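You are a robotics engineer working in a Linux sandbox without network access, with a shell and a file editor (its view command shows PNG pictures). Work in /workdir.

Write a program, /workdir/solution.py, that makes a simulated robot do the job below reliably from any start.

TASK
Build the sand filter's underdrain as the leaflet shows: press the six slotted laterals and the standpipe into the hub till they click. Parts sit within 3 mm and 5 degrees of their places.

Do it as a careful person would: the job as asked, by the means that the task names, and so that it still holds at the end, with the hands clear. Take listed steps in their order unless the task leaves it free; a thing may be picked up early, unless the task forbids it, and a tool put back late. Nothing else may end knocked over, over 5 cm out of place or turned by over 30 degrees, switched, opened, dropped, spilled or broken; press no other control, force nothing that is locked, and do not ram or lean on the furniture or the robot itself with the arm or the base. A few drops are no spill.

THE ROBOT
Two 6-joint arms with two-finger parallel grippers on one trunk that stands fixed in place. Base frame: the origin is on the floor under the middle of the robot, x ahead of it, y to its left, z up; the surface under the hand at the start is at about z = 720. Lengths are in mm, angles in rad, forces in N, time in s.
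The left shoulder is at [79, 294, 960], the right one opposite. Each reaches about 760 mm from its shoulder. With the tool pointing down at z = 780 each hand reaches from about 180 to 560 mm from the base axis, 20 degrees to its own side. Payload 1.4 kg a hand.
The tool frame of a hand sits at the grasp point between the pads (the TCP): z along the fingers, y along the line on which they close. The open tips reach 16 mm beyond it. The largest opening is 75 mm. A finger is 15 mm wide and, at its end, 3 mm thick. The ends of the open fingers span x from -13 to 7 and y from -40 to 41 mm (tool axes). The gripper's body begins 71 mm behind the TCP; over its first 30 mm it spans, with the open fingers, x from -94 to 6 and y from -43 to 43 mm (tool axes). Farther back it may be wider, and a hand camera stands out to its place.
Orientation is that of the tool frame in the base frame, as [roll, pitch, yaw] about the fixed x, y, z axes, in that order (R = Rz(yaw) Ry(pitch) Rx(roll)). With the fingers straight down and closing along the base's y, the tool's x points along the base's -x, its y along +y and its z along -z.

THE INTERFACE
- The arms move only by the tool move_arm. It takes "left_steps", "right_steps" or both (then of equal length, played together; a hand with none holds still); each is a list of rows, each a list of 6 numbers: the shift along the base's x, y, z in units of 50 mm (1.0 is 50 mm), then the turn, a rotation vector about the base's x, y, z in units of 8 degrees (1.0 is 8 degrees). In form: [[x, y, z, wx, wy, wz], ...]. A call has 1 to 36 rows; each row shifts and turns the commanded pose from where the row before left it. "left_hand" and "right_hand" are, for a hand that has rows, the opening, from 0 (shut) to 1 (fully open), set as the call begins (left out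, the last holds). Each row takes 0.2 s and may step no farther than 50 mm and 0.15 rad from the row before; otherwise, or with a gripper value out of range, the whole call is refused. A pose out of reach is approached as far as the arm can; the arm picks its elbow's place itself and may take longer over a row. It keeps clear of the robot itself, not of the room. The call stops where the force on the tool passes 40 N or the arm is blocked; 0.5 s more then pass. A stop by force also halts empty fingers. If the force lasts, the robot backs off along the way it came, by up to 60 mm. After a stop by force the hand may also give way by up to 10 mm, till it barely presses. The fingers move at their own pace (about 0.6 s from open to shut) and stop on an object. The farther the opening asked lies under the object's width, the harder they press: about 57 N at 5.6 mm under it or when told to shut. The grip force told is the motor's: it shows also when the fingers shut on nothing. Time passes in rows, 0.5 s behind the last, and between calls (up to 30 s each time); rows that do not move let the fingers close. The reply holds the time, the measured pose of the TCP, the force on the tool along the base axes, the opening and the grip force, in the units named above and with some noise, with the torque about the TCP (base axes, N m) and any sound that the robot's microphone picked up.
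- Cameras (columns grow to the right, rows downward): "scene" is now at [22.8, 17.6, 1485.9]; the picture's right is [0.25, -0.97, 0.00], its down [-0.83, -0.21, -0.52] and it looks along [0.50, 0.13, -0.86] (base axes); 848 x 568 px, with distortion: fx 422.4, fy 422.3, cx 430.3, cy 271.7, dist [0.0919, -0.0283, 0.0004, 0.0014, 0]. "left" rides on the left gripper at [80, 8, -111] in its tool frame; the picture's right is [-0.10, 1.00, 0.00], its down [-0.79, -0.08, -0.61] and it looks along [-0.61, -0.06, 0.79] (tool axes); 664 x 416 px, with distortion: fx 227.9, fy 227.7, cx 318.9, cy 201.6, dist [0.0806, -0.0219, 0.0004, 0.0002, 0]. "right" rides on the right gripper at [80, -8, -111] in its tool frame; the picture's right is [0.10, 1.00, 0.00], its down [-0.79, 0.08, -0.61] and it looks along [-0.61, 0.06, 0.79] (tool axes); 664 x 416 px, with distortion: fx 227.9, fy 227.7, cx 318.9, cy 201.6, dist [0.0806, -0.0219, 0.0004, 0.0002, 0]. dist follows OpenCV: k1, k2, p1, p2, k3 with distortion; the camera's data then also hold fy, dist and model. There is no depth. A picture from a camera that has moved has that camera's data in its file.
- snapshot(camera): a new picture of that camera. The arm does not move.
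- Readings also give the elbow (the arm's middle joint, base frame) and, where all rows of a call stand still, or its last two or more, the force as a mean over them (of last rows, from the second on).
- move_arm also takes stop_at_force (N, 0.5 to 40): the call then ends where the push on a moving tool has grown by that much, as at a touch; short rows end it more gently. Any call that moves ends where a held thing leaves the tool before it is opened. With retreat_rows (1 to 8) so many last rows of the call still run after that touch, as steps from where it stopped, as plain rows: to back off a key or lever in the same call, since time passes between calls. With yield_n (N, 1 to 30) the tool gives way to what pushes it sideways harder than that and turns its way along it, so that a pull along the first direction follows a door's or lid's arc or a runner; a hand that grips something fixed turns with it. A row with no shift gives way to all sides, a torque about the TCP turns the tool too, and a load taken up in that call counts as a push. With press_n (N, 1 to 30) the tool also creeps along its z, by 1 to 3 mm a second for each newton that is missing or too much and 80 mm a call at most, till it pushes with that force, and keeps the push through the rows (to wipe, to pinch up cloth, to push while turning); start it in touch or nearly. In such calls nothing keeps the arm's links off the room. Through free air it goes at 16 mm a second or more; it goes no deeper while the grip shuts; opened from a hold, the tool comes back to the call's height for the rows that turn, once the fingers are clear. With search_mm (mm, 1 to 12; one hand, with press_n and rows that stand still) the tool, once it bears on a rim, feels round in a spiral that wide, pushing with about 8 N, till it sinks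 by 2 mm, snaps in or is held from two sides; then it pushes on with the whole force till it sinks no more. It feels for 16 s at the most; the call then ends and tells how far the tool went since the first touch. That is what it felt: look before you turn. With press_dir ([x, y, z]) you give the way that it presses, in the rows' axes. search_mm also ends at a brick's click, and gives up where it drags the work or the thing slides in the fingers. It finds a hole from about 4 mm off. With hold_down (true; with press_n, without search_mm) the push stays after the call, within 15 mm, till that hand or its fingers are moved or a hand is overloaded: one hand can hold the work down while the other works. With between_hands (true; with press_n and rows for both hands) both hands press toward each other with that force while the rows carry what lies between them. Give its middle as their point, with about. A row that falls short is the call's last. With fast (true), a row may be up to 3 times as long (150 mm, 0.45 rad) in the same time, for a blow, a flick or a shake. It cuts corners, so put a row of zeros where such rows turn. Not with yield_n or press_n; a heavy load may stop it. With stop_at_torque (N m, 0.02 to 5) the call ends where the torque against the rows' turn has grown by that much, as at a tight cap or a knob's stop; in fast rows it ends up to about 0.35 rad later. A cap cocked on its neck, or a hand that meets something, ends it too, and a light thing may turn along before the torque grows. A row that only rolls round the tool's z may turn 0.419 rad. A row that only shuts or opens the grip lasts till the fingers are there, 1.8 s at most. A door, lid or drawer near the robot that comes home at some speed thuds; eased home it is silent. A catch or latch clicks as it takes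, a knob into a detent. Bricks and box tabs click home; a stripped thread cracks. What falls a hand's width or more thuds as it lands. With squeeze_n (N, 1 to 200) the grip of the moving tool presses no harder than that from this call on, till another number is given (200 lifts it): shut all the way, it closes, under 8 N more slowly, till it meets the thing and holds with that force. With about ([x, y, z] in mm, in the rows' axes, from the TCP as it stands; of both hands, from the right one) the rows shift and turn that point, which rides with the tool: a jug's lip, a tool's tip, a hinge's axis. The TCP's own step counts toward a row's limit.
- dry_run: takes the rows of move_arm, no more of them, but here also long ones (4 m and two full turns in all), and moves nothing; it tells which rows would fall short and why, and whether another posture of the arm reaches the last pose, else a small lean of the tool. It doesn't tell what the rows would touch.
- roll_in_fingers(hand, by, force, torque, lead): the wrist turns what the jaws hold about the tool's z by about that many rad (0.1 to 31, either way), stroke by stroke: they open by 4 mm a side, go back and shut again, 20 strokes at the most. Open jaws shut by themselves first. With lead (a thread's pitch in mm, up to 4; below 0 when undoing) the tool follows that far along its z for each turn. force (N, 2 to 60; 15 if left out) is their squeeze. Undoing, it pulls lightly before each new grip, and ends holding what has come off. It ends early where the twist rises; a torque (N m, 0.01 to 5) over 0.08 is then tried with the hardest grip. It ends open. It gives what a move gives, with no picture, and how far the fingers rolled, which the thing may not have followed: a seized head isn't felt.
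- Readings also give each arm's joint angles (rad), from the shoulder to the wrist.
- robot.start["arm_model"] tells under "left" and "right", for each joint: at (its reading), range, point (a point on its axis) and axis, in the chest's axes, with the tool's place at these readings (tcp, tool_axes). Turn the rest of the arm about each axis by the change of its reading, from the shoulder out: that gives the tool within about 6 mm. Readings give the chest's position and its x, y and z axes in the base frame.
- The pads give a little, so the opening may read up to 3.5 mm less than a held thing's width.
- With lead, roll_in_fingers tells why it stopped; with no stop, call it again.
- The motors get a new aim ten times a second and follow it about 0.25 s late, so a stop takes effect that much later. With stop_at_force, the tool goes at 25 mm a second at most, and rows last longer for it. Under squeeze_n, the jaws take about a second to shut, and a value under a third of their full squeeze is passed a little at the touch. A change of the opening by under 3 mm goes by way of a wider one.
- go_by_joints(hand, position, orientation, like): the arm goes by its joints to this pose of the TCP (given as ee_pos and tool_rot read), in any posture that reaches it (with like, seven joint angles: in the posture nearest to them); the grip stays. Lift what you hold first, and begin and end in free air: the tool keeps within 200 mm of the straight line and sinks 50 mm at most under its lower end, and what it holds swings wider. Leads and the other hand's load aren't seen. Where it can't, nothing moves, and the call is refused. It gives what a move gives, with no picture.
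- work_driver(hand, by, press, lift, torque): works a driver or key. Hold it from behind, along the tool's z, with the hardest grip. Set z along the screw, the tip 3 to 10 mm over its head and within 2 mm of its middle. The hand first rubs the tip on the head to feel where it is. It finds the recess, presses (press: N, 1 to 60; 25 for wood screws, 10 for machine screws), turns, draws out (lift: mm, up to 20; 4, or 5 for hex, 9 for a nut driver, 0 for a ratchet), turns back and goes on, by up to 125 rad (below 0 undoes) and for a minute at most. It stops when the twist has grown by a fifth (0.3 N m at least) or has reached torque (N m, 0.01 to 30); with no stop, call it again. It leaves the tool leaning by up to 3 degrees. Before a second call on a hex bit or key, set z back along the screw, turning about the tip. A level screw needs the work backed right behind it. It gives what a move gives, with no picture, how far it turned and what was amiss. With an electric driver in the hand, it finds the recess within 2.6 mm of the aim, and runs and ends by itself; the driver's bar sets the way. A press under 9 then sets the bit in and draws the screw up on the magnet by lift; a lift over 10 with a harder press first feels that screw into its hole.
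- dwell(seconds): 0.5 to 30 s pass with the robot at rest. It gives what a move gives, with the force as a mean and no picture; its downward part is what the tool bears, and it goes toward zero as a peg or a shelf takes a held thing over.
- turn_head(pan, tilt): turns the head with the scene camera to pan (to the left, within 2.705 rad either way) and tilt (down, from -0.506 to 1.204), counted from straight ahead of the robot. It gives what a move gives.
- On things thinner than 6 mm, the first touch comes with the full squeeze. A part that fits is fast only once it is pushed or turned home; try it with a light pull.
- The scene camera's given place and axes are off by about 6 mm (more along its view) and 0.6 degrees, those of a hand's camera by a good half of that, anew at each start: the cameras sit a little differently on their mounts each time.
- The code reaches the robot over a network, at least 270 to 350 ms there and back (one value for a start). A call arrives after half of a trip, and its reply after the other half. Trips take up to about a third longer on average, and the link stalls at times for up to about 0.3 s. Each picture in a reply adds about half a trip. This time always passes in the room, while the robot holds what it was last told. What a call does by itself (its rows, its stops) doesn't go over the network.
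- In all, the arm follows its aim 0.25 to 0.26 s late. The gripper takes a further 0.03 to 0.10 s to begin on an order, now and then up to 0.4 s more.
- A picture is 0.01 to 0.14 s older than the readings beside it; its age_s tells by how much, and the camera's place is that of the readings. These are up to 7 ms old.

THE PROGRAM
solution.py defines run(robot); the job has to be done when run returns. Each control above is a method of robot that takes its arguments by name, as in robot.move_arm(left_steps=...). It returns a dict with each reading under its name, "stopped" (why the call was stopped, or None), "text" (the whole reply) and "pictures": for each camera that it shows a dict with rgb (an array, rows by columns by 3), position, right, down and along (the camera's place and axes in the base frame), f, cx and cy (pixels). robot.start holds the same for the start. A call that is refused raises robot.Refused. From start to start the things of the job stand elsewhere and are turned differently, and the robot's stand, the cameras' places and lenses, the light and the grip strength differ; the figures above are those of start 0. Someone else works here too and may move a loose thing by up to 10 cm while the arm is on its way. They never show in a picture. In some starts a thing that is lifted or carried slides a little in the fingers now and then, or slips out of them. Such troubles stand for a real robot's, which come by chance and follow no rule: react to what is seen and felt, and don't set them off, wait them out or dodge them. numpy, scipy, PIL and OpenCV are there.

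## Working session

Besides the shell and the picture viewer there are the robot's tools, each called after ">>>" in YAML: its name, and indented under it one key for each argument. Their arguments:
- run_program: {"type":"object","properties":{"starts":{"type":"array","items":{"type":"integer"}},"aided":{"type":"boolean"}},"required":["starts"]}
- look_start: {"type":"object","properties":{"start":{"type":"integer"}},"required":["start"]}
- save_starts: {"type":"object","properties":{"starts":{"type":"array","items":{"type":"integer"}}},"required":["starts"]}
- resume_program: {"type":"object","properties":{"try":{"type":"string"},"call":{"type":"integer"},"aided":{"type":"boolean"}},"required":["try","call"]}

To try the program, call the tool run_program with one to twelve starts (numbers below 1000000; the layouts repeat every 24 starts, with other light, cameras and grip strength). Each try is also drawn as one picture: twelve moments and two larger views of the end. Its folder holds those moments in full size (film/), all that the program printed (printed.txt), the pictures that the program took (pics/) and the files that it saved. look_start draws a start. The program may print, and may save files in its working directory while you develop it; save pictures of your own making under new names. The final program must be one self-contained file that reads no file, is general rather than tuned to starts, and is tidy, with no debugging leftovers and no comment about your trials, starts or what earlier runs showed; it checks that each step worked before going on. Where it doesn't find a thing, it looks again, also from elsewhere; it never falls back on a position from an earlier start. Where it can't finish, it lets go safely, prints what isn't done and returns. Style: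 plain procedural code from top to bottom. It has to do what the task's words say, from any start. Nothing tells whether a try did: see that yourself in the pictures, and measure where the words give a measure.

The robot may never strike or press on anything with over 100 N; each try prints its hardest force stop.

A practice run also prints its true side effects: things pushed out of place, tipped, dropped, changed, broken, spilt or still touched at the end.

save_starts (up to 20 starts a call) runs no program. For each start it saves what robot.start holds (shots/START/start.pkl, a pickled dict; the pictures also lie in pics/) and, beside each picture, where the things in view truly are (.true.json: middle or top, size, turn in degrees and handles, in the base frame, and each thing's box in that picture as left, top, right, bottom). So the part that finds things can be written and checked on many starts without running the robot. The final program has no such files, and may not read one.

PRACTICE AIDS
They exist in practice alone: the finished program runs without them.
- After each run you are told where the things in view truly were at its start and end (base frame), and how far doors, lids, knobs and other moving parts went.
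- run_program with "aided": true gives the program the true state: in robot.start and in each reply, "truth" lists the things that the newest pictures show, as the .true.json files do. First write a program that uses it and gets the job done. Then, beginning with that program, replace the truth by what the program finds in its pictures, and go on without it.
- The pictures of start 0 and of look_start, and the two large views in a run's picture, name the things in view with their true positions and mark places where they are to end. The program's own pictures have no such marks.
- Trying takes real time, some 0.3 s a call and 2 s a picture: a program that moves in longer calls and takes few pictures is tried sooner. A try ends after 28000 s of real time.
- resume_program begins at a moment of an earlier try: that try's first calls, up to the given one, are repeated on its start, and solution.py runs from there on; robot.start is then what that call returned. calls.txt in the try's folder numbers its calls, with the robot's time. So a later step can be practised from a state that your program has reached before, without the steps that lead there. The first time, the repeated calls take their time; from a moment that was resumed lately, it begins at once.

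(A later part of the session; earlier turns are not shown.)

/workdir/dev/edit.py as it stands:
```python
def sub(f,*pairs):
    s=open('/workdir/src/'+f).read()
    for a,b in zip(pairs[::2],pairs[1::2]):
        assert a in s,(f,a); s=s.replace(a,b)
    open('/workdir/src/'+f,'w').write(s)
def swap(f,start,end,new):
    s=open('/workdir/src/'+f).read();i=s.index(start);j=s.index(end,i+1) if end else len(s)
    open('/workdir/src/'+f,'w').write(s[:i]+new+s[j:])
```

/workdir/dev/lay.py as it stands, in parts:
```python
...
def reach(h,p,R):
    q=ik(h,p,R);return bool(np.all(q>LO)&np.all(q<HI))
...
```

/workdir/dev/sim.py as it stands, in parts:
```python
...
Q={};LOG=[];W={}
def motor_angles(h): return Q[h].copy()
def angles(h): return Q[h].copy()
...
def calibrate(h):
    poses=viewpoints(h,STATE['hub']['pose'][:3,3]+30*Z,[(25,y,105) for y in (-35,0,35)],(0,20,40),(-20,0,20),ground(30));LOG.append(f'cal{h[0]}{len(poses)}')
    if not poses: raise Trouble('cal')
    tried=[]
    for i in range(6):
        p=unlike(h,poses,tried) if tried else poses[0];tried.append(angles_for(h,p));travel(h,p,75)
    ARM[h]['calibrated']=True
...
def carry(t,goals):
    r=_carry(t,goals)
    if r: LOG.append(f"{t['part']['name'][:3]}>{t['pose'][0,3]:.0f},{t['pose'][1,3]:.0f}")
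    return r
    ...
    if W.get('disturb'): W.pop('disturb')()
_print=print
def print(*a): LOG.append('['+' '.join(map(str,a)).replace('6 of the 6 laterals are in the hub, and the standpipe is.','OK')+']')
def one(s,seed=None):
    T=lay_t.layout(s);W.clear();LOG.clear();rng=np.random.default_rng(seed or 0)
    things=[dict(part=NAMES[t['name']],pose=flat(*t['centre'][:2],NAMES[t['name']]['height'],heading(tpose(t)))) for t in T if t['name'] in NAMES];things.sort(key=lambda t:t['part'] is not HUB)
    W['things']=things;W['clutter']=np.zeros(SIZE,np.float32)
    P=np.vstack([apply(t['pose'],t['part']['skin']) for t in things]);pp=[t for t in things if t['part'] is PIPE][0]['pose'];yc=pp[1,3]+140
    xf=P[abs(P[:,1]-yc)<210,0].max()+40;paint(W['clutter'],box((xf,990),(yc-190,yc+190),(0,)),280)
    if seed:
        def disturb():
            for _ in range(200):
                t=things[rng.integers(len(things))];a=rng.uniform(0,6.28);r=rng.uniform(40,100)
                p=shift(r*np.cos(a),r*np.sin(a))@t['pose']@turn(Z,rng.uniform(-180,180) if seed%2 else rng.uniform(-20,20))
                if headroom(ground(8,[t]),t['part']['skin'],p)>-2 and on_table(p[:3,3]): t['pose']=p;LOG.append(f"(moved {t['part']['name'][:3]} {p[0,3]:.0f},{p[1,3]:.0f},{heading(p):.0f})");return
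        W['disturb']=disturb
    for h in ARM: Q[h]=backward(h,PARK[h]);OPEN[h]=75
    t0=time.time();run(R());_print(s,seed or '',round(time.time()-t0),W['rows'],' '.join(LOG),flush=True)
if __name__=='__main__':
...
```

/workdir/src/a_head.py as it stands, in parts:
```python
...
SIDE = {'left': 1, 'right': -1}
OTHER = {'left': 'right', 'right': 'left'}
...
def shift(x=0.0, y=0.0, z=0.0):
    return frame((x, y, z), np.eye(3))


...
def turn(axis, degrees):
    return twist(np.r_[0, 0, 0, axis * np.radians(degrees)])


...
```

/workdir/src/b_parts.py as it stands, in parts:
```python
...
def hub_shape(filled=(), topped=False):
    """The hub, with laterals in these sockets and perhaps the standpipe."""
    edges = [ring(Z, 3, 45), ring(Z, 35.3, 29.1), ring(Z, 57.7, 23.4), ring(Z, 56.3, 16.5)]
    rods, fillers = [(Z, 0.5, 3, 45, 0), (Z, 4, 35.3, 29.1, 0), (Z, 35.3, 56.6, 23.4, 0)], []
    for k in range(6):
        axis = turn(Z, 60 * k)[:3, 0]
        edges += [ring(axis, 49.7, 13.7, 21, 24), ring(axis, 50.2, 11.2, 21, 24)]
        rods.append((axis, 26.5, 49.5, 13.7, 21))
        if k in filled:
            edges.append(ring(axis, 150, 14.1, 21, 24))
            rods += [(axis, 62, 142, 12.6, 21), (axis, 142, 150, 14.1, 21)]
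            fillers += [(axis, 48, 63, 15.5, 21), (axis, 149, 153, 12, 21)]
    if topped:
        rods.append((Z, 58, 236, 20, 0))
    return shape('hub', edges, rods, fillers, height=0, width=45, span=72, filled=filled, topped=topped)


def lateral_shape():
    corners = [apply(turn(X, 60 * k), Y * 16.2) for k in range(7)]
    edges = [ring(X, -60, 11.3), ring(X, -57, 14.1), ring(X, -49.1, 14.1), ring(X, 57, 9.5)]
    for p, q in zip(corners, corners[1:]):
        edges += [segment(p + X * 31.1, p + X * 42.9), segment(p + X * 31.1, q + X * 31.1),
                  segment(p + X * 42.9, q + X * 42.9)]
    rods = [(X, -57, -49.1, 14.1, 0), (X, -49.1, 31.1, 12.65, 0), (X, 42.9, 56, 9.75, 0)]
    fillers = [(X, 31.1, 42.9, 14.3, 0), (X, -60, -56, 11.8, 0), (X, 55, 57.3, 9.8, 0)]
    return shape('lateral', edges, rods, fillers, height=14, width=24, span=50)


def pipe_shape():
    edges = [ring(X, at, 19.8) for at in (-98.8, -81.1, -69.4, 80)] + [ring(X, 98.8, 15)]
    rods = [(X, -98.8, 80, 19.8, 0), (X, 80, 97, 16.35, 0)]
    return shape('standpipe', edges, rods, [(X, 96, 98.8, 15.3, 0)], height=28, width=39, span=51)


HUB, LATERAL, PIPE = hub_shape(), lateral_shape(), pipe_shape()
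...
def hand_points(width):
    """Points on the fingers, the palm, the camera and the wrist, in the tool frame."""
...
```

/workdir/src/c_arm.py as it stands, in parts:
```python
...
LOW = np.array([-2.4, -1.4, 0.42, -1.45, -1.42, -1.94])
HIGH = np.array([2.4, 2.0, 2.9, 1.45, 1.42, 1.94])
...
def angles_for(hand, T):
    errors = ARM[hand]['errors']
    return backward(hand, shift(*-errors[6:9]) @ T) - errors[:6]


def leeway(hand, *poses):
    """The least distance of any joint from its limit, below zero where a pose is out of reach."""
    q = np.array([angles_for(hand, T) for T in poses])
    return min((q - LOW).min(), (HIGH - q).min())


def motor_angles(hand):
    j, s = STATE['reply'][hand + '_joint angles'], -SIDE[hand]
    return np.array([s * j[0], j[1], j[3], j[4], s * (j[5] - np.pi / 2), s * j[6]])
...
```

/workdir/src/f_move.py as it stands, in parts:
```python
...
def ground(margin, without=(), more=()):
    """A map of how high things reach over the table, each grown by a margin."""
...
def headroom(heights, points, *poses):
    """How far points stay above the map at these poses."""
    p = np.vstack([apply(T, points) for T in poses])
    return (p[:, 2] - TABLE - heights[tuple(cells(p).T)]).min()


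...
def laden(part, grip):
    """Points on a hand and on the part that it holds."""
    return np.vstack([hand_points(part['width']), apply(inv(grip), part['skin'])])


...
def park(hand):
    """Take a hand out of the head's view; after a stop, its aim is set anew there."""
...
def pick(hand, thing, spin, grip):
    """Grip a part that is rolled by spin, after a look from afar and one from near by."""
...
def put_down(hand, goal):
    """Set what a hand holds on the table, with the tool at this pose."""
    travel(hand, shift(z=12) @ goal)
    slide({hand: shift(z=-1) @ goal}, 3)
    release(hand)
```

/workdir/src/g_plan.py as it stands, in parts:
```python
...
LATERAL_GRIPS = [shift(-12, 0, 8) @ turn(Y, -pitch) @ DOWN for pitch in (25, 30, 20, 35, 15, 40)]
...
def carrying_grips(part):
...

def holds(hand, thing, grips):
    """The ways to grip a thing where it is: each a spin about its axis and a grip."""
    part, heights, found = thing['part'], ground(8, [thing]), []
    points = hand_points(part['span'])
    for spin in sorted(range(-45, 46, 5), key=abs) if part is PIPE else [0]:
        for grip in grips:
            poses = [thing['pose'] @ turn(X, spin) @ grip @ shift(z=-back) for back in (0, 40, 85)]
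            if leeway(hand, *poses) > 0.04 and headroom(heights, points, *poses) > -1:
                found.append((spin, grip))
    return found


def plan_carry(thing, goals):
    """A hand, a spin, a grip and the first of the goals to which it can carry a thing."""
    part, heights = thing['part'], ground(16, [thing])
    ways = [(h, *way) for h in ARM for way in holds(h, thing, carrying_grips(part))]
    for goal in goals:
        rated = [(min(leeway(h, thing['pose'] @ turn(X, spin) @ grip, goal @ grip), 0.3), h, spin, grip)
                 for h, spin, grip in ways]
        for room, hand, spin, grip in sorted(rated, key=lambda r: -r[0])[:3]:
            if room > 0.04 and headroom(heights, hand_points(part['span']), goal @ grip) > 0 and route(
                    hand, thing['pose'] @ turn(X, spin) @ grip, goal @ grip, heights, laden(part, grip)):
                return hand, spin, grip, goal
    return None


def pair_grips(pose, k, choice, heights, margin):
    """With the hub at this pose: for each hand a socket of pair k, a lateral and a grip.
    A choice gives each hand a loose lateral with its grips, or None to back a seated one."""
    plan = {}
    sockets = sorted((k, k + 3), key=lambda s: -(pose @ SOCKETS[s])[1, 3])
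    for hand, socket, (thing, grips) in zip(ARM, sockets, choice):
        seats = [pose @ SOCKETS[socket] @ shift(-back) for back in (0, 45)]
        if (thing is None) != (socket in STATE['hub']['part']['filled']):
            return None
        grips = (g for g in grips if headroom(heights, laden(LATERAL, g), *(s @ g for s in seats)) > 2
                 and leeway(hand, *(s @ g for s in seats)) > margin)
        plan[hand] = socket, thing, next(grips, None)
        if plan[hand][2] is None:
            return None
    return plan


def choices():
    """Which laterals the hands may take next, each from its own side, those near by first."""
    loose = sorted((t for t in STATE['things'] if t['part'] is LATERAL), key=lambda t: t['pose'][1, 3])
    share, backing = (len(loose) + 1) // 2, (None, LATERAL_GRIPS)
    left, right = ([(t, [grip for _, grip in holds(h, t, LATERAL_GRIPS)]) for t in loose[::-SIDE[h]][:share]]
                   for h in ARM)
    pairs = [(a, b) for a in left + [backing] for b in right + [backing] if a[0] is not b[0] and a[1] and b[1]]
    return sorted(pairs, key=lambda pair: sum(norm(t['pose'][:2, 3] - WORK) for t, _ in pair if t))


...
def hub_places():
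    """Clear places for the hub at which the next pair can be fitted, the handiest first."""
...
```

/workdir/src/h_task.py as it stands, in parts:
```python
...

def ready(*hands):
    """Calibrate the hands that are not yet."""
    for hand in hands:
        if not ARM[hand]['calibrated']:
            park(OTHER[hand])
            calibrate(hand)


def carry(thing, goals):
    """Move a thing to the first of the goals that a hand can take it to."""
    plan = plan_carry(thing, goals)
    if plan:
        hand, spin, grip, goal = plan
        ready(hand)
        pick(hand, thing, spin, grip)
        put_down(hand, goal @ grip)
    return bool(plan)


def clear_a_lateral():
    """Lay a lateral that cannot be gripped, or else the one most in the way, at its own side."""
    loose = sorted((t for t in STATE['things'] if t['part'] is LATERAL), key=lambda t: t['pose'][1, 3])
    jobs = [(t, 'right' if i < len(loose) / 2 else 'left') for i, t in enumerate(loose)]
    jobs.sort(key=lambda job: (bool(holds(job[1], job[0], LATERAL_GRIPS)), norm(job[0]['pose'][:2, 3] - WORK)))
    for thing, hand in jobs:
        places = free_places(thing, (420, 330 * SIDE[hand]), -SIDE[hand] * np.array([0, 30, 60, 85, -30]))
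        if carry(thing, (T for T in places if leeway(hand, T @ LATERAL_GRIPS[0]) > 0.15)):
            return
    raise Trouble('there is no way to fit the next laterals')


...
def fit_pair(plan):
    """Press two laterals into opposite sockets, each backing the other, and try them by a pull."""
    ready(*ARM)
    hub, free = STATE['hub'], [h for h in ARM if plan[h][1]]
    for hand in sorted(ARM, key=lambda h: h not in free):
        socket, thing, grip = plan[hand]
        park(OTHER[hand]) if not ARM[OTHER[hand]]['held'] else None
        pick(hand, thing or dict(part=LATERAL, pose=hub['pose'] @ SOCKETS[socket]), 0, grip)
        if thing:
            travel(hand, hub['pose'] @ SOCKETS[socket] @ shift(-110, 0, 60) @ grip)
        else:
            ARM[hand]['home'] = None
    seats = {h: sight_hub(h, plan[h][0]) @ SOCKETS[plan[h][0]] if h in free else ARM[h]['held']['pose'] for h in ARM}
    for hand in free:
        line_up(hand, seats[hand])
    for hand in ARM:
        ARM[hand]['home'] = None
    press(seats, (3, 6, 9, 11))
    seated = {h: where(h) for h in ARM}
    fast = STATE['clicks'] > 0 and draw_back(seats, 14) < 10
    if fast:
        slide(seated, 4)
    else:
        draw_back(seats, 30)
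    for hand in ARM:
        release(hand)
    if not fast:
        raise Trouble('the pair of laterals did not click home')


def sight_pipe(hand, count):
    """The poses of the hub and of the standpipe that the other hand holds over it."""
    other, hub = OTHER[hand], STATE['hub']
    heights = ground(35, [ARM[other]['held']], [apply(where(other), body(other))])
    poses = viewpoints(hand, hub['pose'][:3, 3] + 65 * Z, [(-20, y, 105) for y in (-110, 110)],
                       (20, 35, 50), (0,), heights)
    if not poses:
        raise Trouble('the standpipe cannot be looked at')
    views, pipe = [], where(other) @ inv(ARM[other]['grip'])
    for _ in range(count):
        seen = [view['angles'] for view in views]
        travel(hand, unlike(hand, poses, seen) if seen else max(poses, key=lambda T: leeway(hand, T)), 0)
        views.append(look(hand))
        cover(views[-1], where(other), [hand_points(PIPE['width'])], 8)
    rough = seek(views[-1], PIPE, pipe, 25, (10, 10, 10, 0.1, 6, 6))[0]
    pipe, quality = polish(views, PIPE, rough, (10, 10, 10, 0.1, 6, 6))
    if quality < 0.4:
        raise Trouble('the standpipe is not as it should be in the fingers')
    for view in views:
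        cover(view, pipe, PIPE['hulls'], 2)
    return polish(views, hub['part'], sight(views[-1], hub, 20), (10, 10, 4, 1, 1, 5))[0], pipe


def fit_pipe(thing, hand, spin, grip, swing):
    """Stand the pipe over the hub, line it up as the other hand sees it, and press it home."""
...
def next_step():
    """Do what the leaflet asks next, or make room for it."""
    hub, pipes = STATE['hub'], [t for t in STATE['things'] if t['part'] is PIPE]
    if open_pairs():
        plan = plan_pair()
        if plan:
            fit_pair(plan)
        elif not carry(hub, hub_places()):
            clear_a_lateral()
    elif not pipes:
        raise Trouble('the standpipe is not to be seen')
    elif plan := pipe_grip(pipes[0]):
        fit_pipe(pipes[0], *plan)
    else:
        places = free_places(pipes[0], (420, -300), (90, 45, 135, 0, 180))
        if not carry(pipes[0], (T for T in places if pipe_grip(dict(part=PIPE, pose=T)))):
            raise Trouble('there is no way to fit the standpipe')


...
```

```bash
cd /workdir/dev; python - <<'E'
from edit import *
sub('b_parts.py',"width=24, span=50)","width=24, span=44, spin=15)","span=72,","span=72, spin=0,","span=51)","span=51, spin=45)")
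swap('c_arm.py','def leeway','def motor_angles','''def leeway(hand, *poses):
    """The least distance of a joint from its limit or of the elbow from straight; below zero
    where a pose is out of reach."""
    q = np.array([angles_for(hand, T) for T in poses])
    return min((q - LOW).min(), (HIGH - q).min(), (q[:, 2].min() - 0.24) ** 2 - 0.04)


''')
swap('g_plan.py','def holds','def plan_carry','''def holds(hand, thing, grips):
    """The ways to grip a thing where it is, each a spin about its axis and a grip, the easy first."""
    part, heights, found = thing['part'], ground(8, [thing]), []
    points = hand_points(part['span'])
    for spin, grip in itertools.product(range(-part['spin'], part['spin'] + 1, 5), grips):
        poses = [thing['pose'] @ turn(X, spin) @ grip @ shift(z=-back) for back in (0, 40, 85)]
        room = leeway(hand, *poses)
        if room > 0.03 and headroom(heights, points, *poses) > -2:
            found.append((abs(spin) - 150 * min(room, 0.15), spin, grip))
    return [way[1:] for way in sorted(found, key=lambda way: way[0])]


''')
sub('g_plan.py',"for hand, socket, (thing, grips) in zip","for hand, socket, (thing, ways) in zip",
"""        grips = (g for g in grips if headroom(heights, laden(LATERAL, g), *(s @ g for s in seats)) > 2
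                 and leeway(hand, *(s @ g for s in seats)) > margin)
        plan[hand] = socket, thing, next(grips, None)
        if plan[hand][2] is None:
            return None
""","""        for spin, grip in ways[:8]:
            poses = [seat @ grip for seat in seats]
            if leeway(hand, *poses) > margin and headroom(heights, laden(LATERAL, grip), *poses) > 2:
                plan[hand] = socket, thing, spin, grip
                break
        else:
            return None
""","a socket of pair k, a lateral and a grip.","a socket of pair k, a lateral, a spin and a grip.","lateral with its grips,","lateral with its holds,",
"(None, LATERAL_GRIPS)","(None, [(0, grip) for grip in LATERAL_GRIPS])",
"""([(t, [grip for _, grip in holds(h, t, LATERAL_GRIPS)]) for t in loose[::-SIDE[h]][:share]]
                   for h in ARM)""","""([(t, holds(h, t, LATERAL_GRIPS)) for t in loose[::-SIDE[h]][:share]] for h in ARM)""",
"""rated = [(min(leeway(h, thing['pose'] @ turn(X, spin) @ grip, goal @ grip), 0.3), h, spin, grip)
                 for h, spin, grip in ways]
        for room, hand, spin, grip in sorted(rated, key=lambda r: -r[0])[:3]:
            if room > 0.04 and""","""rated = [(min(room, leeway(h, goal @ grip)), h, spin, grip) for room, h, spin, grip in ways]
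        for room, hand, spin, grip in sorted(rated, key=lambda r: abs(r[2]) / 150 - r[0])[:4]:
            if room > 0.03 and""",
"ways = [(h, *way) for h in ARM for way in holds(h, thing, carrying_grips(part))]","""ways = [(min(leeway(h, thing['pose'] @ turn(X, spin) @ grip), 0.25), h, spin, grip)
            for h in ARM for spin, grip in holds(h, thing, carrying_grips(part))]""")
swap('h_task.py','def ready','def clear_a','''def ready(*hands):
    """Whether these hands are calibrated; those that are not, are calibrated now instead."""
    new = [hand for hand in hands if not ARM[hand]['calibrated']]
    for hand in new:
        park(OTHER[hand])
        calibrate(hand)
    return not new


def carry(thing, goals):
    """Move a thing to the first of the goals that a hand can take it to; tells if there is one."""
    plan = plan_carry(thing, goals)
    if plan and ready(plan[0]):
        hand, spin, grip, goal = plan
        pick(hand, thing, spin, grip)
        put_down(hand, goal @ grip)
    return bool(plan)


''')
sub('h_task.py',"    ready(*ARM)\n    hub, free","    hub, free","    ready(*ARM)\n    park(OTHER[hand])\n","",
"socket, thing, grip = plan[hand]\n        park(OTHER[hand]) if not ARM[OTHER[hand]]['held'] else None\n","socket, thing, spin, grip = plan[hand]\n","SOCKETS[socket]), 0, grip)","SOCKETS[socket]), spin, grip)",
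"""        if plan:
            fit_pair(plan)
        elif not carry(hub, hub_places()):
            clear_a_lateral()
""","""        if plan and ready(*ARM):
            fit_pair(plan)
        elif not plan and not carry(hub, hub_places()):
            clear_a_lateral()
""","""        fit_pipe(pipes[0], *plan)
""","""        if ready(*ARM):
            fit_pipe(pipes[0], *plan)
""","""(20, 35, 50), (0,), heights)
""","""(20, 35, 50), (0,), heights)
    poses = [T for T in poses if (T - hub['pose'])[1, 3] * SIDE[hand] > 20]
""")
E
sed -i 's/    if r: LOG.append/    if r and cal==sum(ARM[h]["calibrated"] for h in ARM): LOG.append/; s/    r=_carry(t,goals)/    cal=sum(ARM[h]["calibrated"] for h in ARM);r=_carry(t,goals)/' sim.py
sed -i 's/^_print=print/_print=print\n_fp=fit_pipe\ndef fit_pipe(t,h,sp,g,sw): LOG.append(f"{h[0]},{sp},g{[x is g for x in PIPE_GRIPS].index(True)},{sw}");_fp(t,h,sp,g,sw)\n_ns=next_step\ndef next_step():\n    if sum("Trouble" in x for x in LOG)>1: raise SystemError\n    _ns()/' sim.py
sed -i 's/    t0=time.time();run(R());/    t0=time.time()\n    try: run(R())\n    except SystemError: pass\n    /' sim.py
cat > simall.sh <<'E'
export OMP_NUM_THREADS=1 OPENBLAS_NUM_THREADS=1
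(timeout 550 python sim.py "($1)[0::2]" > /tmp/s0.txt 2>&1 &  timeout 550 python sim.py "($1)[1::2]" > /tmp/s1.txt 2>&1; wait); cat /tmp/s0.txt /tmp/s1.txt | cut -c1-300
E
bash simall.sh "list(range(24))"
```

```text
0  3 1785 call172 hub>420,60 calr144 pair hub>420,60 pair hub>420,60 pair r,-10,g0,210 PIPE [OK]
2  1 1626 call182 calr156 pair pair hub>400,20 pair r,-45,g0,40 PIPE [OK]
4  23 1467 call207 calr59 pair hub>460,40 pair hub>460,40 pair [Trouble: there is no way to fit the standpipe] [Trouble: there is no way to fit the standpipe]
6  4 1817 call138 hub>480,40 calr126 pair hub>480,40 pair hub>480,40 pair r,-40,g2,50 PIPE [OK]
8  4 1770 call158 hub>420,100 calr128 pair hub>400,60 pair hub>400,40 pair r,-10,g0,30 PIPE [OK]
10  3 1811 call128 hub>440,60 calr138 pair hub>440,40 pair hub>440,40 pair r,-25,g3,200 PIPE [OK]
12  2 1644 call166 calr57 pair hub>400,40 pair hub>400,40 pair r,-20,g0,0 PIPE [OK]
14  3 1777 call158 hub>440,40 calr142 pair hub>440,40 pair hub>440,40 pair r,-35,g0,210 PIPE [OK]
16  2 1676 call184 calr103 pair hub>420,40 pair hub>420,40 pair r,-15,g0,150 PIPE [OK]
18  2 1693 call203 calr142 pair hub>400,40 pair hub>400,40 pair r,-45,g0,210 PIPE [OK]
20  7 1746 call219 hub>400,60 calr153 pair hub>400,60 pair hub>400,40 pair r,-5,g0,210 PIPE [OK]
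22  3 1658 call184 calr172 pair hub>400,20 pair hub>400,20 pair r,-30,g0,30 PIPE [OK]
1  3 1703 call128 calr182 pair hub>400,20 pair hub>400,20 pair r,-35,g2,180 PIPE [OK]
3  12 1796 call126 hub>420,40 calr150 pair hub>400,40 pair hub>400,40 pair r,-10,g0,0 PIPE [OK]
5  4 1838 call207 hub>400,100 calr138 pair hub>400,40 pair hub>400,40 pair r,-5,g0,30 PIPE [OK]
7  1 1636 call203 calr130 pair pair hub>400,40 pair r,-15,g0,30 PIPE [OK]
9  5 1750 call198 hub>380,160 calr103 pair hub>400,40 pair hub>400,40 pair r,20,g3,200 PIPE [OK]
11  6 1771 call158 hub>400,20 calr166 pair hub>400,20 pair hub>400,20 pair r,-20,g0,30 PIPE [OK]
13  2 1691 call164 calr142 pair hub>440,40 pair hub>440,40 pair r,-35,g0,90 PIPE [OK]
15  7 1728 call136 hub>400,40 calr162 pair pair hub>400,40 pair r,-15,g0,150 PIPE [OK]
17  6 1805 call219 hub>420,40 calr154 pair hub>400,40 pair hub>360,60 pair r,0,g4,150 PIPE [OK]
19  2 1675 call156 calr75 pair hub>420,20 pair hub>420,20 pair r,-45,g2,90 PIPE [OK]
21  2 1708 call149 calr97 pair hub>400,40 pair hub>400,40 pair r,-5,g0,90 PIPE [OK]
23  2 1679 call182 calr118 pair hub>400,40 pair hub>400,40 pair r,-10,g0,90 PIPE [OK]
```

```bash
cd /workdir; wc -l src/*.py; cat src/a_head.py src/b_parts.py src/c_arm.py
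```

```text
   77 src/a_head.py
   94 src/b_parts.py
  171 src/c_arm.py
  170 src/d_eye.py
  137 src/e_table.py
  160 src/f_move.py
  124 src/g_plan.py
  211 src/h_task.py
 1144 total
"""Build the sand filter's underdrain: six laterals in opposite pairs, then the standpipe.

Lengths are in mm and poses are 4 x 4 matrices in the base frame. A hub's frame lies in the
middle of its foot, x along a socket. A lateral's or the standpipe's frame lies in its
middle, x toward the spigot. A grip is the pose of the tool in the frame of the part.
"""
import itertools

import cv2
import numpy as np
from scipy.optimize import least_squares
from scipy.spatial.transform import Rotation

TABLE = 720.0
SIDE = {'left': 1, 'right': -1}
OTHER = {'left': 'right', 'right': 'left'}
X, Y, Z = np.eye(3)
inv = np.linalg.inv
norm = np.linalg.norm

STATE = {}
ARM = {'left': {}, 'right': {}}


class Trouble(Exception):
    """A step did not work; the hands let go and the table is looked at anew."""


# ---------------------------------------------------------------- poses

def frame(position, rotation):
    T = np.eye(4)
    T[:3, :3], T[:3, 3] = rotation, position
    return T


def shift(x=0.0, y=0.0, z=0.0):
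    return frame((x, y, z), np.eye(3))


def twist(v):
    """The pose of a shift v[:3] and a rotation vector v[3:]."""
    return frame(v[:3], cv2.Rodrigues(np.array(v[3:], float))[0])


def untwist(T):
    return np.r_[T[:3, 3], Rotation.from_matrix(T[:3, :3]).as_rotvec()]


def turn(axis, degrees):
    return twist(np.r_[0, 0, 0, axis * np.radians(degrees)])


def apply(T, points):
    return points @ T[:3, :3].T + T[:3, 3]


def heading(T):
    return np.degrees(np.arctan2(T[1, 0], T[0, 0]))


def wrap(degrees, period=360):
    return (degrees + period / 2) % period - period / 2


def apart(A, B):
    return norm(A[:3, 3] - B[:3, 3])


def flat(x, y, height, degrees):
    """A level pose at a height over the table."""
    return shift(x, y, TABLE + height) @ turn(Z, degrees)


DOWN = turn(Y, 180)


# ---------------------------------------------------------------- the parts

def across(axis):
    u = np.cross(axis, Z if abs(axis[2]) < 0.9 else Y)
    return u / norm(u), np.cross(axis, u / norm(u))


def ring(axis, at, radius, lift=0.0, count=36):
    """Points of a circle round an axis, each with its tangent."""
    u, v = across(axis)
    a = np.arange(count)[:, None] * 2 * np.pi / count
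    return np.hstack([Z * lift + axis * at + radius * (np.cos(a) * u + np.sin(a) * v),
                      np.cos(a) * v - np.sin(a) * u])


def segment(p, q, count=4):
    s = (np.arange(count)[:, None] + 0.5) / count
    return np.hstack([p + (q - p) * s, np.tile((q - p) / norm(q - p), (count, 1))])


def box(*spans):
    return np.array(list(itertools.product(*spans)), float)


def shape(name, edges, rods, fillers, **more):
    """Sharp edges, and cylinders (axis, from, to, radius, lift); fillers only hide things."""
    solids = rods + fillers
    hulls = [np.vstack([ring(a, s, r, lift, 12)[:, :3] for s in (s0, s1)])
             for a, s0, s1, r, lift in solids]
    skin = np.vstack([ring(a, s, r, lift, 8)[:, :3] for a, s0, s1, r, lift in solids
                      for s in np.linspace(s0, s1, int((s1 - s0) / 20) + 2)])
    return dict(name=name, edges=np.vstack(edges), rods=rods, solids=solids, hulls=hulls,
                skin=skin, **more)


def hub_shape(filled=(), topped=False):
    """The hub, with laterals in these sockets and perhaps the standpipe."""
    edges = [ring(Z, 3, 45), ring(Z, 35.3, 29.1), ring(Z, 57.7, 23.4), ring(Z, 56.3, 16.5)]
    rods, fillers = [(Z, 0.5, 3, 45, 0), (Z, 4, 35.3, 29.1, 0), (Z, 35.3, 56.6, 23.4, 0)], []
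    for k in range(6):
        axis = turn(Z, 60 * k)[:3, 0]
        edges += [ring(axis, 49.7, 13.7, 21, 24), ring(axis, 50.2, 11.2, 21, 24)]
        rods.append((axis, 26.5, 49.5, 13.7, 21))
        if k in filled:
            edges.append(ring(axis, 150, 14.1, 21, 24))
            rods += [(axis, 62, 142, 12.6, 21), (axis, 142, 150, 14.1, 21)]
            fillers += [(axis, 48, 63, 15.5, 21), (axis, 149, 153, 12, 21)]
    if topped:
        rods.append((Z, 58, 236, 20, 0))
    return shape('hub', edges, rods, fillers, height=0, width=45, span=72, spin=0, filled=filled, topped=topped)


def lateral_shape():
    corners = [apply(turn(X, 60 * k), Y * 16.2) for k in range(7)]
    edges = [ring(X, -60, 11.3), ring(X, -57, 14.1), ring(X, -49.1, 14.1), ring(X, 57, 9.5)]
    for p, q in zip(corners, corners[1:]):
        edges += [segment(p + X * 31.1, p + X * 42.9), segment(p + X * 31.1, q + X * 31.1),
                  segment(p + X * 42.9, q + X * 42.9)]
    rods = [(X, -57, -49.1, 14.1, 0), (X, -49.1, 31.1, 12.65, 0), (X, 42.9, 56, 9.75, 0)]
    fillers = [(X, 31.1, 42.9, 14.3, 0), (X, -60, -56, 11.8, 0), (X, 55, 57.3, 9.8, 0)]
    return shape('lateral', edges, rods, fillers, height=14, width=24, span=44, spin=15)


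def pipe_shape():
    edges = [ring(X, at, 19.8) for at in (-98.8, -81.1, -69.4, 80)] + [ring(X, 98.8, 15)]
    rods = [(X, -98.8, 80, 19.8, 0), (X, 80, 97, 16.35, 0)]
    return shape('standpipe', edges, rods, [(X, 96, 98.8, 15.3, 0)], height=28, width=39, span=51, spin=45)


HUB, LATERAL, PIPE = hub_shape(), lateral_shape(), pipe_shape()
PIPE_REST = dict(hulls=[box((-62, 62), (-30, 30), (0, 14))])
SOCKETS = [turn(Z, 60 * k) @ shift(94, 0, 21) @ turn(Z, 180) for k in range(6)]
TOP_SOCKET = shift(z=136.5) @ turn(Y, 90)


def finger(side, opening):
    """Corners of a finger in the tool frame: its thin end, then its base."""
    end = [(7, 0, 16), (-8, 0, 16), (7, 3, 16), (-8, 3, 16)]
    knee = [(7, 0, -16), (-38, 0, -16), (7, 6, -16), (-38, 6, -16)]
    base = [(7, 0, -62), (-92, 0, -45), (7, 25, -55), (7, 25, -66), (-92, 25, -45)]
    return [(np.array(p, float) + Y * opening / 2) * (1, side, 1) for p in (end + knee, knee + base)]


PALM = box((8, -94), (-45, 45), (-62, -101))


def hand_points(width):
    """Points on the fingers, the palm, the camera and the wrist, in the tool frame."""
    lines = [(7, 3, 16), (7, 6, -16), (7, 25, -55)], [(-8, 3, 16), (-38, 6, -16), (-92, 25, -45)]
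    side = np.vstack([np.linspace(p, q, 5) for line in lines for p, q in zip(line, line[1:])]) + Y * width / 2
    return np.vstack([side, side * (1, -1, 1), PALM, box((66, 94), (-22, 0, 22), (-97, -125)),
                      box((10, -90), (-45, 45), (-150, -210))])


# ---------------------------------------------------------------- the arms

LOW = np.array([-2.4, -1.4, 0.42, -1.45, -1.42, -1.94])
HIGH = np.array([2.4, 2.0, 2.9, 1.45, 1.42, 1.94])
STIFFNESS = np.array([80, 80, 80, 11, 11, 10]) * 1000.0         # N mm per rad
FRICTION_UP = np.array([8, 20, 16, 16, 16, 13]) / 1000          # rad that a joint trails its aim
FRICTION_DOWN = np.array([8, 27, 20, 16, 16, 13]) / 1000
BACKLASH = np.array([2.5, 1.3, 0.3, 0.3, 0.6, 1.3]) / 1000
# How far an arm may be off: six joint zeros, its shoulder's place, its camera's pose.
ARM_DOUBT = np.array([.012, .012, .012, .035, .04, .06, 7, 7, 4, 3, 3, 3, .006, .006, .006])
MOUNT = {h: frame((80.3, 8 * s, -110.4), Rotation.from_matrix(
    [[-.0975 * s, -.7872, -.6089], [.9952, -.0771 * s, -.0597 * s], [0, -.6118, .791]]).as_matrix())
    for h, s in SIDE.items()}


def forward(hand, q):
    """The tool's pose for six joint angles."""
    a, b, c = q[0], q[1] + q[2], q[1] + q[2] + q[3]
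    out = 20 + 264 * np.sin(q[1]) - 60 * np.cos(b) + 245 * np.sin(b) + 74 * np.sin(c)
    up = 264 * np.cos(q[1]) + 60 * np.sin(b) + 245 * np.cos(b) + 74 * np.cos(c)
    R = np.linalg.multi_dot([cv2.Rodrigues(v)[0] for v in (a * Z, c * Y, q[4] * X, q[5] * Z)])
    wrist = [60 + out * np.cos(a), 300 * SIDE[hand] + out * np.sin(a), 960 + up]
    return frame(wrist + R @ [44, 0, 166.3], R)


def backward(hand, T):
    """The joint angles for a pose of the tool; the elbow is straight where it is too far."""
    w = T[:3, 3] - T[:3, :3] @ [44, 0, 166.3] - [60, 300 * SIDE[hand], 960]
    a = np.arctan2(w[1], w[0])
    M = turn(Z, -np.degrees(a))[:3, :3] @ T[:3, :3]
    c = np.arctan2(M[0, 2], M[2, 2]) % (2 * np.pi)
    out, up = np.hypot(w[0], w[1]) - 20 - 74 * np.sin(c), w[2] - 74 * np.cos(c)
    fore = np.hypot(60, 245)
    bend = np.arccos(np.clip((out ** 2 + up ** 2 - 264 ** 2 - fore ** 2) / (528 * fore), -1, 1))
    q1 = np.arctan2(out, up) - np.arctan2(fore * np.sin(bend), 264 + fore * np.cos(bend))
    q2 = bend + np.arctan2(60, 245)
    return np.array([a, q1, q2, c - q1 - q2, -np.arcsin(np.clip(M[1, 2], -1, 1)),
                     np.arctan2(M[1, 0], M[1, 1])])


def true_pose(hand, q, errors=None):
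    errors = ARM[hand]['errors'] if errors is None else errors
    return shift(*errors[6:9]) @ forward(hand, q + errors[:6])


def camera_pose(hand, q, errors=None):
    errors = ARM[hand]['errors'] if errors is None else errors
    return true_pose(hand, q, errors) @ MOUNT[hand] @ twist(errors[9:])


def angles_for(hand, T):
    errors = ARM[hand]['errors']
    return backward(hand, shift(*-errors[6:9]) @ T) - errors[:6]


def leeway(hand, *poses):
    """The least distance of a joint from its limit or of the elbow from straight; below zero
    where a pose is out of reach."""
    q = np.array([angles_for(hand, T) for T in poses])
    return min((q - LOW).min(), (HIGH - q).min(), (q[:, 2].min() - 0.24) ** 2 - 0.04)


def motor_angles(hand):
    j, s = STATE['reply'][hand + '_joint angles'], -SIDE[hand]
    return np.array([s * j[0], j[1], j[3], j[4], s * (j[5] - np.pi / 2), s * j[6]])


def angles(hand):
    return motor_angles(hand) - BACKLASH * ARM[hand]['way']


def where(hand):
    return true_pose(hand, angles(hand))


def opening(hand):
    return STATE['reply'][hand + '_opening']


def lead(way):
    """How far the aim has to run ahead of joints that go this way."""
    return way * (np.where(way > 0, FRICTION_UP, FRICTION_DOWN) + BACKLASH)


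def lean(hand, force):
    """The offset of the aim with which the soft joints press with this force."""
    q = angles(hand)
    arms = [true_pose(hand, q + d)[:3, 3] - true_pose(hand, q)[:3, 3] for d in 1e-4 * np.eye(6)]
    return np.array(arms) / 1e-4 @ force / STIFFNESS


def send(aims, grips=None):
    """Take the hands through lists of aims (joint angles), together, and listen."""
    rows = {h: [] for h in aims}
    for i in range(max(map(len, aims.values()))):
        steps = {}
        for h in aims:
            q = aims[h][min(i, len(aims[h]) - 1)]
            old, new = forward(h, ARM[h]['aim']), forward(h, q)
            steps[h] = np.r_[new[:3, 3] - old[:3, 3], untwist(new @ inv(old))[3:]]
            ARM[h]['aim'] = q
        count = 1 + int(max(max(norm(s[:3]) / 48, norm(s[3:]) / 0.145) for s in steps.values()))
        for h in aims:
            rows[h] += [(steps[h] / count / np.repeat([50, np.radians(8)], 3)).tolist()] * count
    widths = {h + '_hand': width / 75 for h, width in (grips or {}).items()}
    for i in range(0, max(map(len, rows.values())), 36):
        reply = STATE['robot'].move_arm(**{h + '_steps': rows[h][i:i + 36] for h in rows}, **widths)
        STATE['reply'] = reply
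        STATE['clicks'] += str(reply.get('heard')).count('snap')
        cut_short = reply['stopped'] or [reply[k] for k in reply if 'out of reach' in k]
        if cut_short:
            for h in aims:
                ARM[h].update(aim=motor_angles(h), adrift=True)
        for h in ARM:
            if ARM[h]['held'] and opening(h) < 14:
                name, ARM[h]['held'] = ARM[h]['held']['part']['name'], None
                raise Trouble(f'the {name} slipped out of the {h} hand')
        if cut_short:
            raise Trouble(f'a move was cut short: {cut_short}')


def rest(hand, rows=2, width=None):
    send({hand: [ARM[hand]['aim']] * rows}, None if width is None else {hand: width})


def aims_along(hand, path):
    """Aims that make the joints follow a path in spite of their friction."""
    aims, last = [], angles(hand)
    for q in path:
        moves = abs(q - last) > 0.002
        ARM[hand]['way'] = np.where(moves, np.sign(q - last), ARM[hand]['way'])
        last = np.where(moves, q, last)
        aims.append(last + lead(ARM[hand]['way']))
    return aims


def eased(count):
    s = np.arange(1, count + 1) / count
    return 0.3 * s + 0.35 * (1 - np.cos(np.pi * s))


def straight(hand, start, goal, step=15.0):
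    """Joint angles along the tool's straight way."""
    change = untwist(inv(start) @ goal)
    count = 1 + int(max(norm(change[:3]) / step, norm(change[3:]) / 0.06))
    return [np.clip(angles_for(hand, start @ twist(change * s)), LOW - 0.04, HIGH + 0.04)
            for s in eased(count)]


def slide(goals, step=15.0):
    """Move the hands straight to their goals."""
    aims = {h: aims_along(h, straight(h, where(h), goals[h], step)) for h in goals}
    send({h: aims[h] + aims[h][-1:] for h in aims})


def settle(hand, goal, tolerance=1.0, point=np.zeros(3)):
    """Nudge the joints till a point that rides with the tool is where the goal puts it."""
    target, nudge = angles_for(hand, goal), np.zeros(6)
    for _ in range(7):
        miss = target - angles(hand)
        if norm(apply(where(hand), point) - apply(goal, point)) < tolerance and abs(miss).max() < 0.012:
            break
        way, moves = np.sign(miss), abs(miss) > 0.002
        again = nudge + way * np.clip(abs(miss), 0.003, 0.01)
        nudge = moves * np.where(nudge * way > 0, again, 0.8 * lead(way))
        ARM[hand]['way'] = np.where(moves, way, ARM[hand]['way'])
        send({hand: [target + nudge] * 3 + [target + BACKLASH * ARM[hand]['way']]})
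    if apart(where(hand), goal) > 7:
        raise Trouble(f'the {hand} hand does not get to its place')
```

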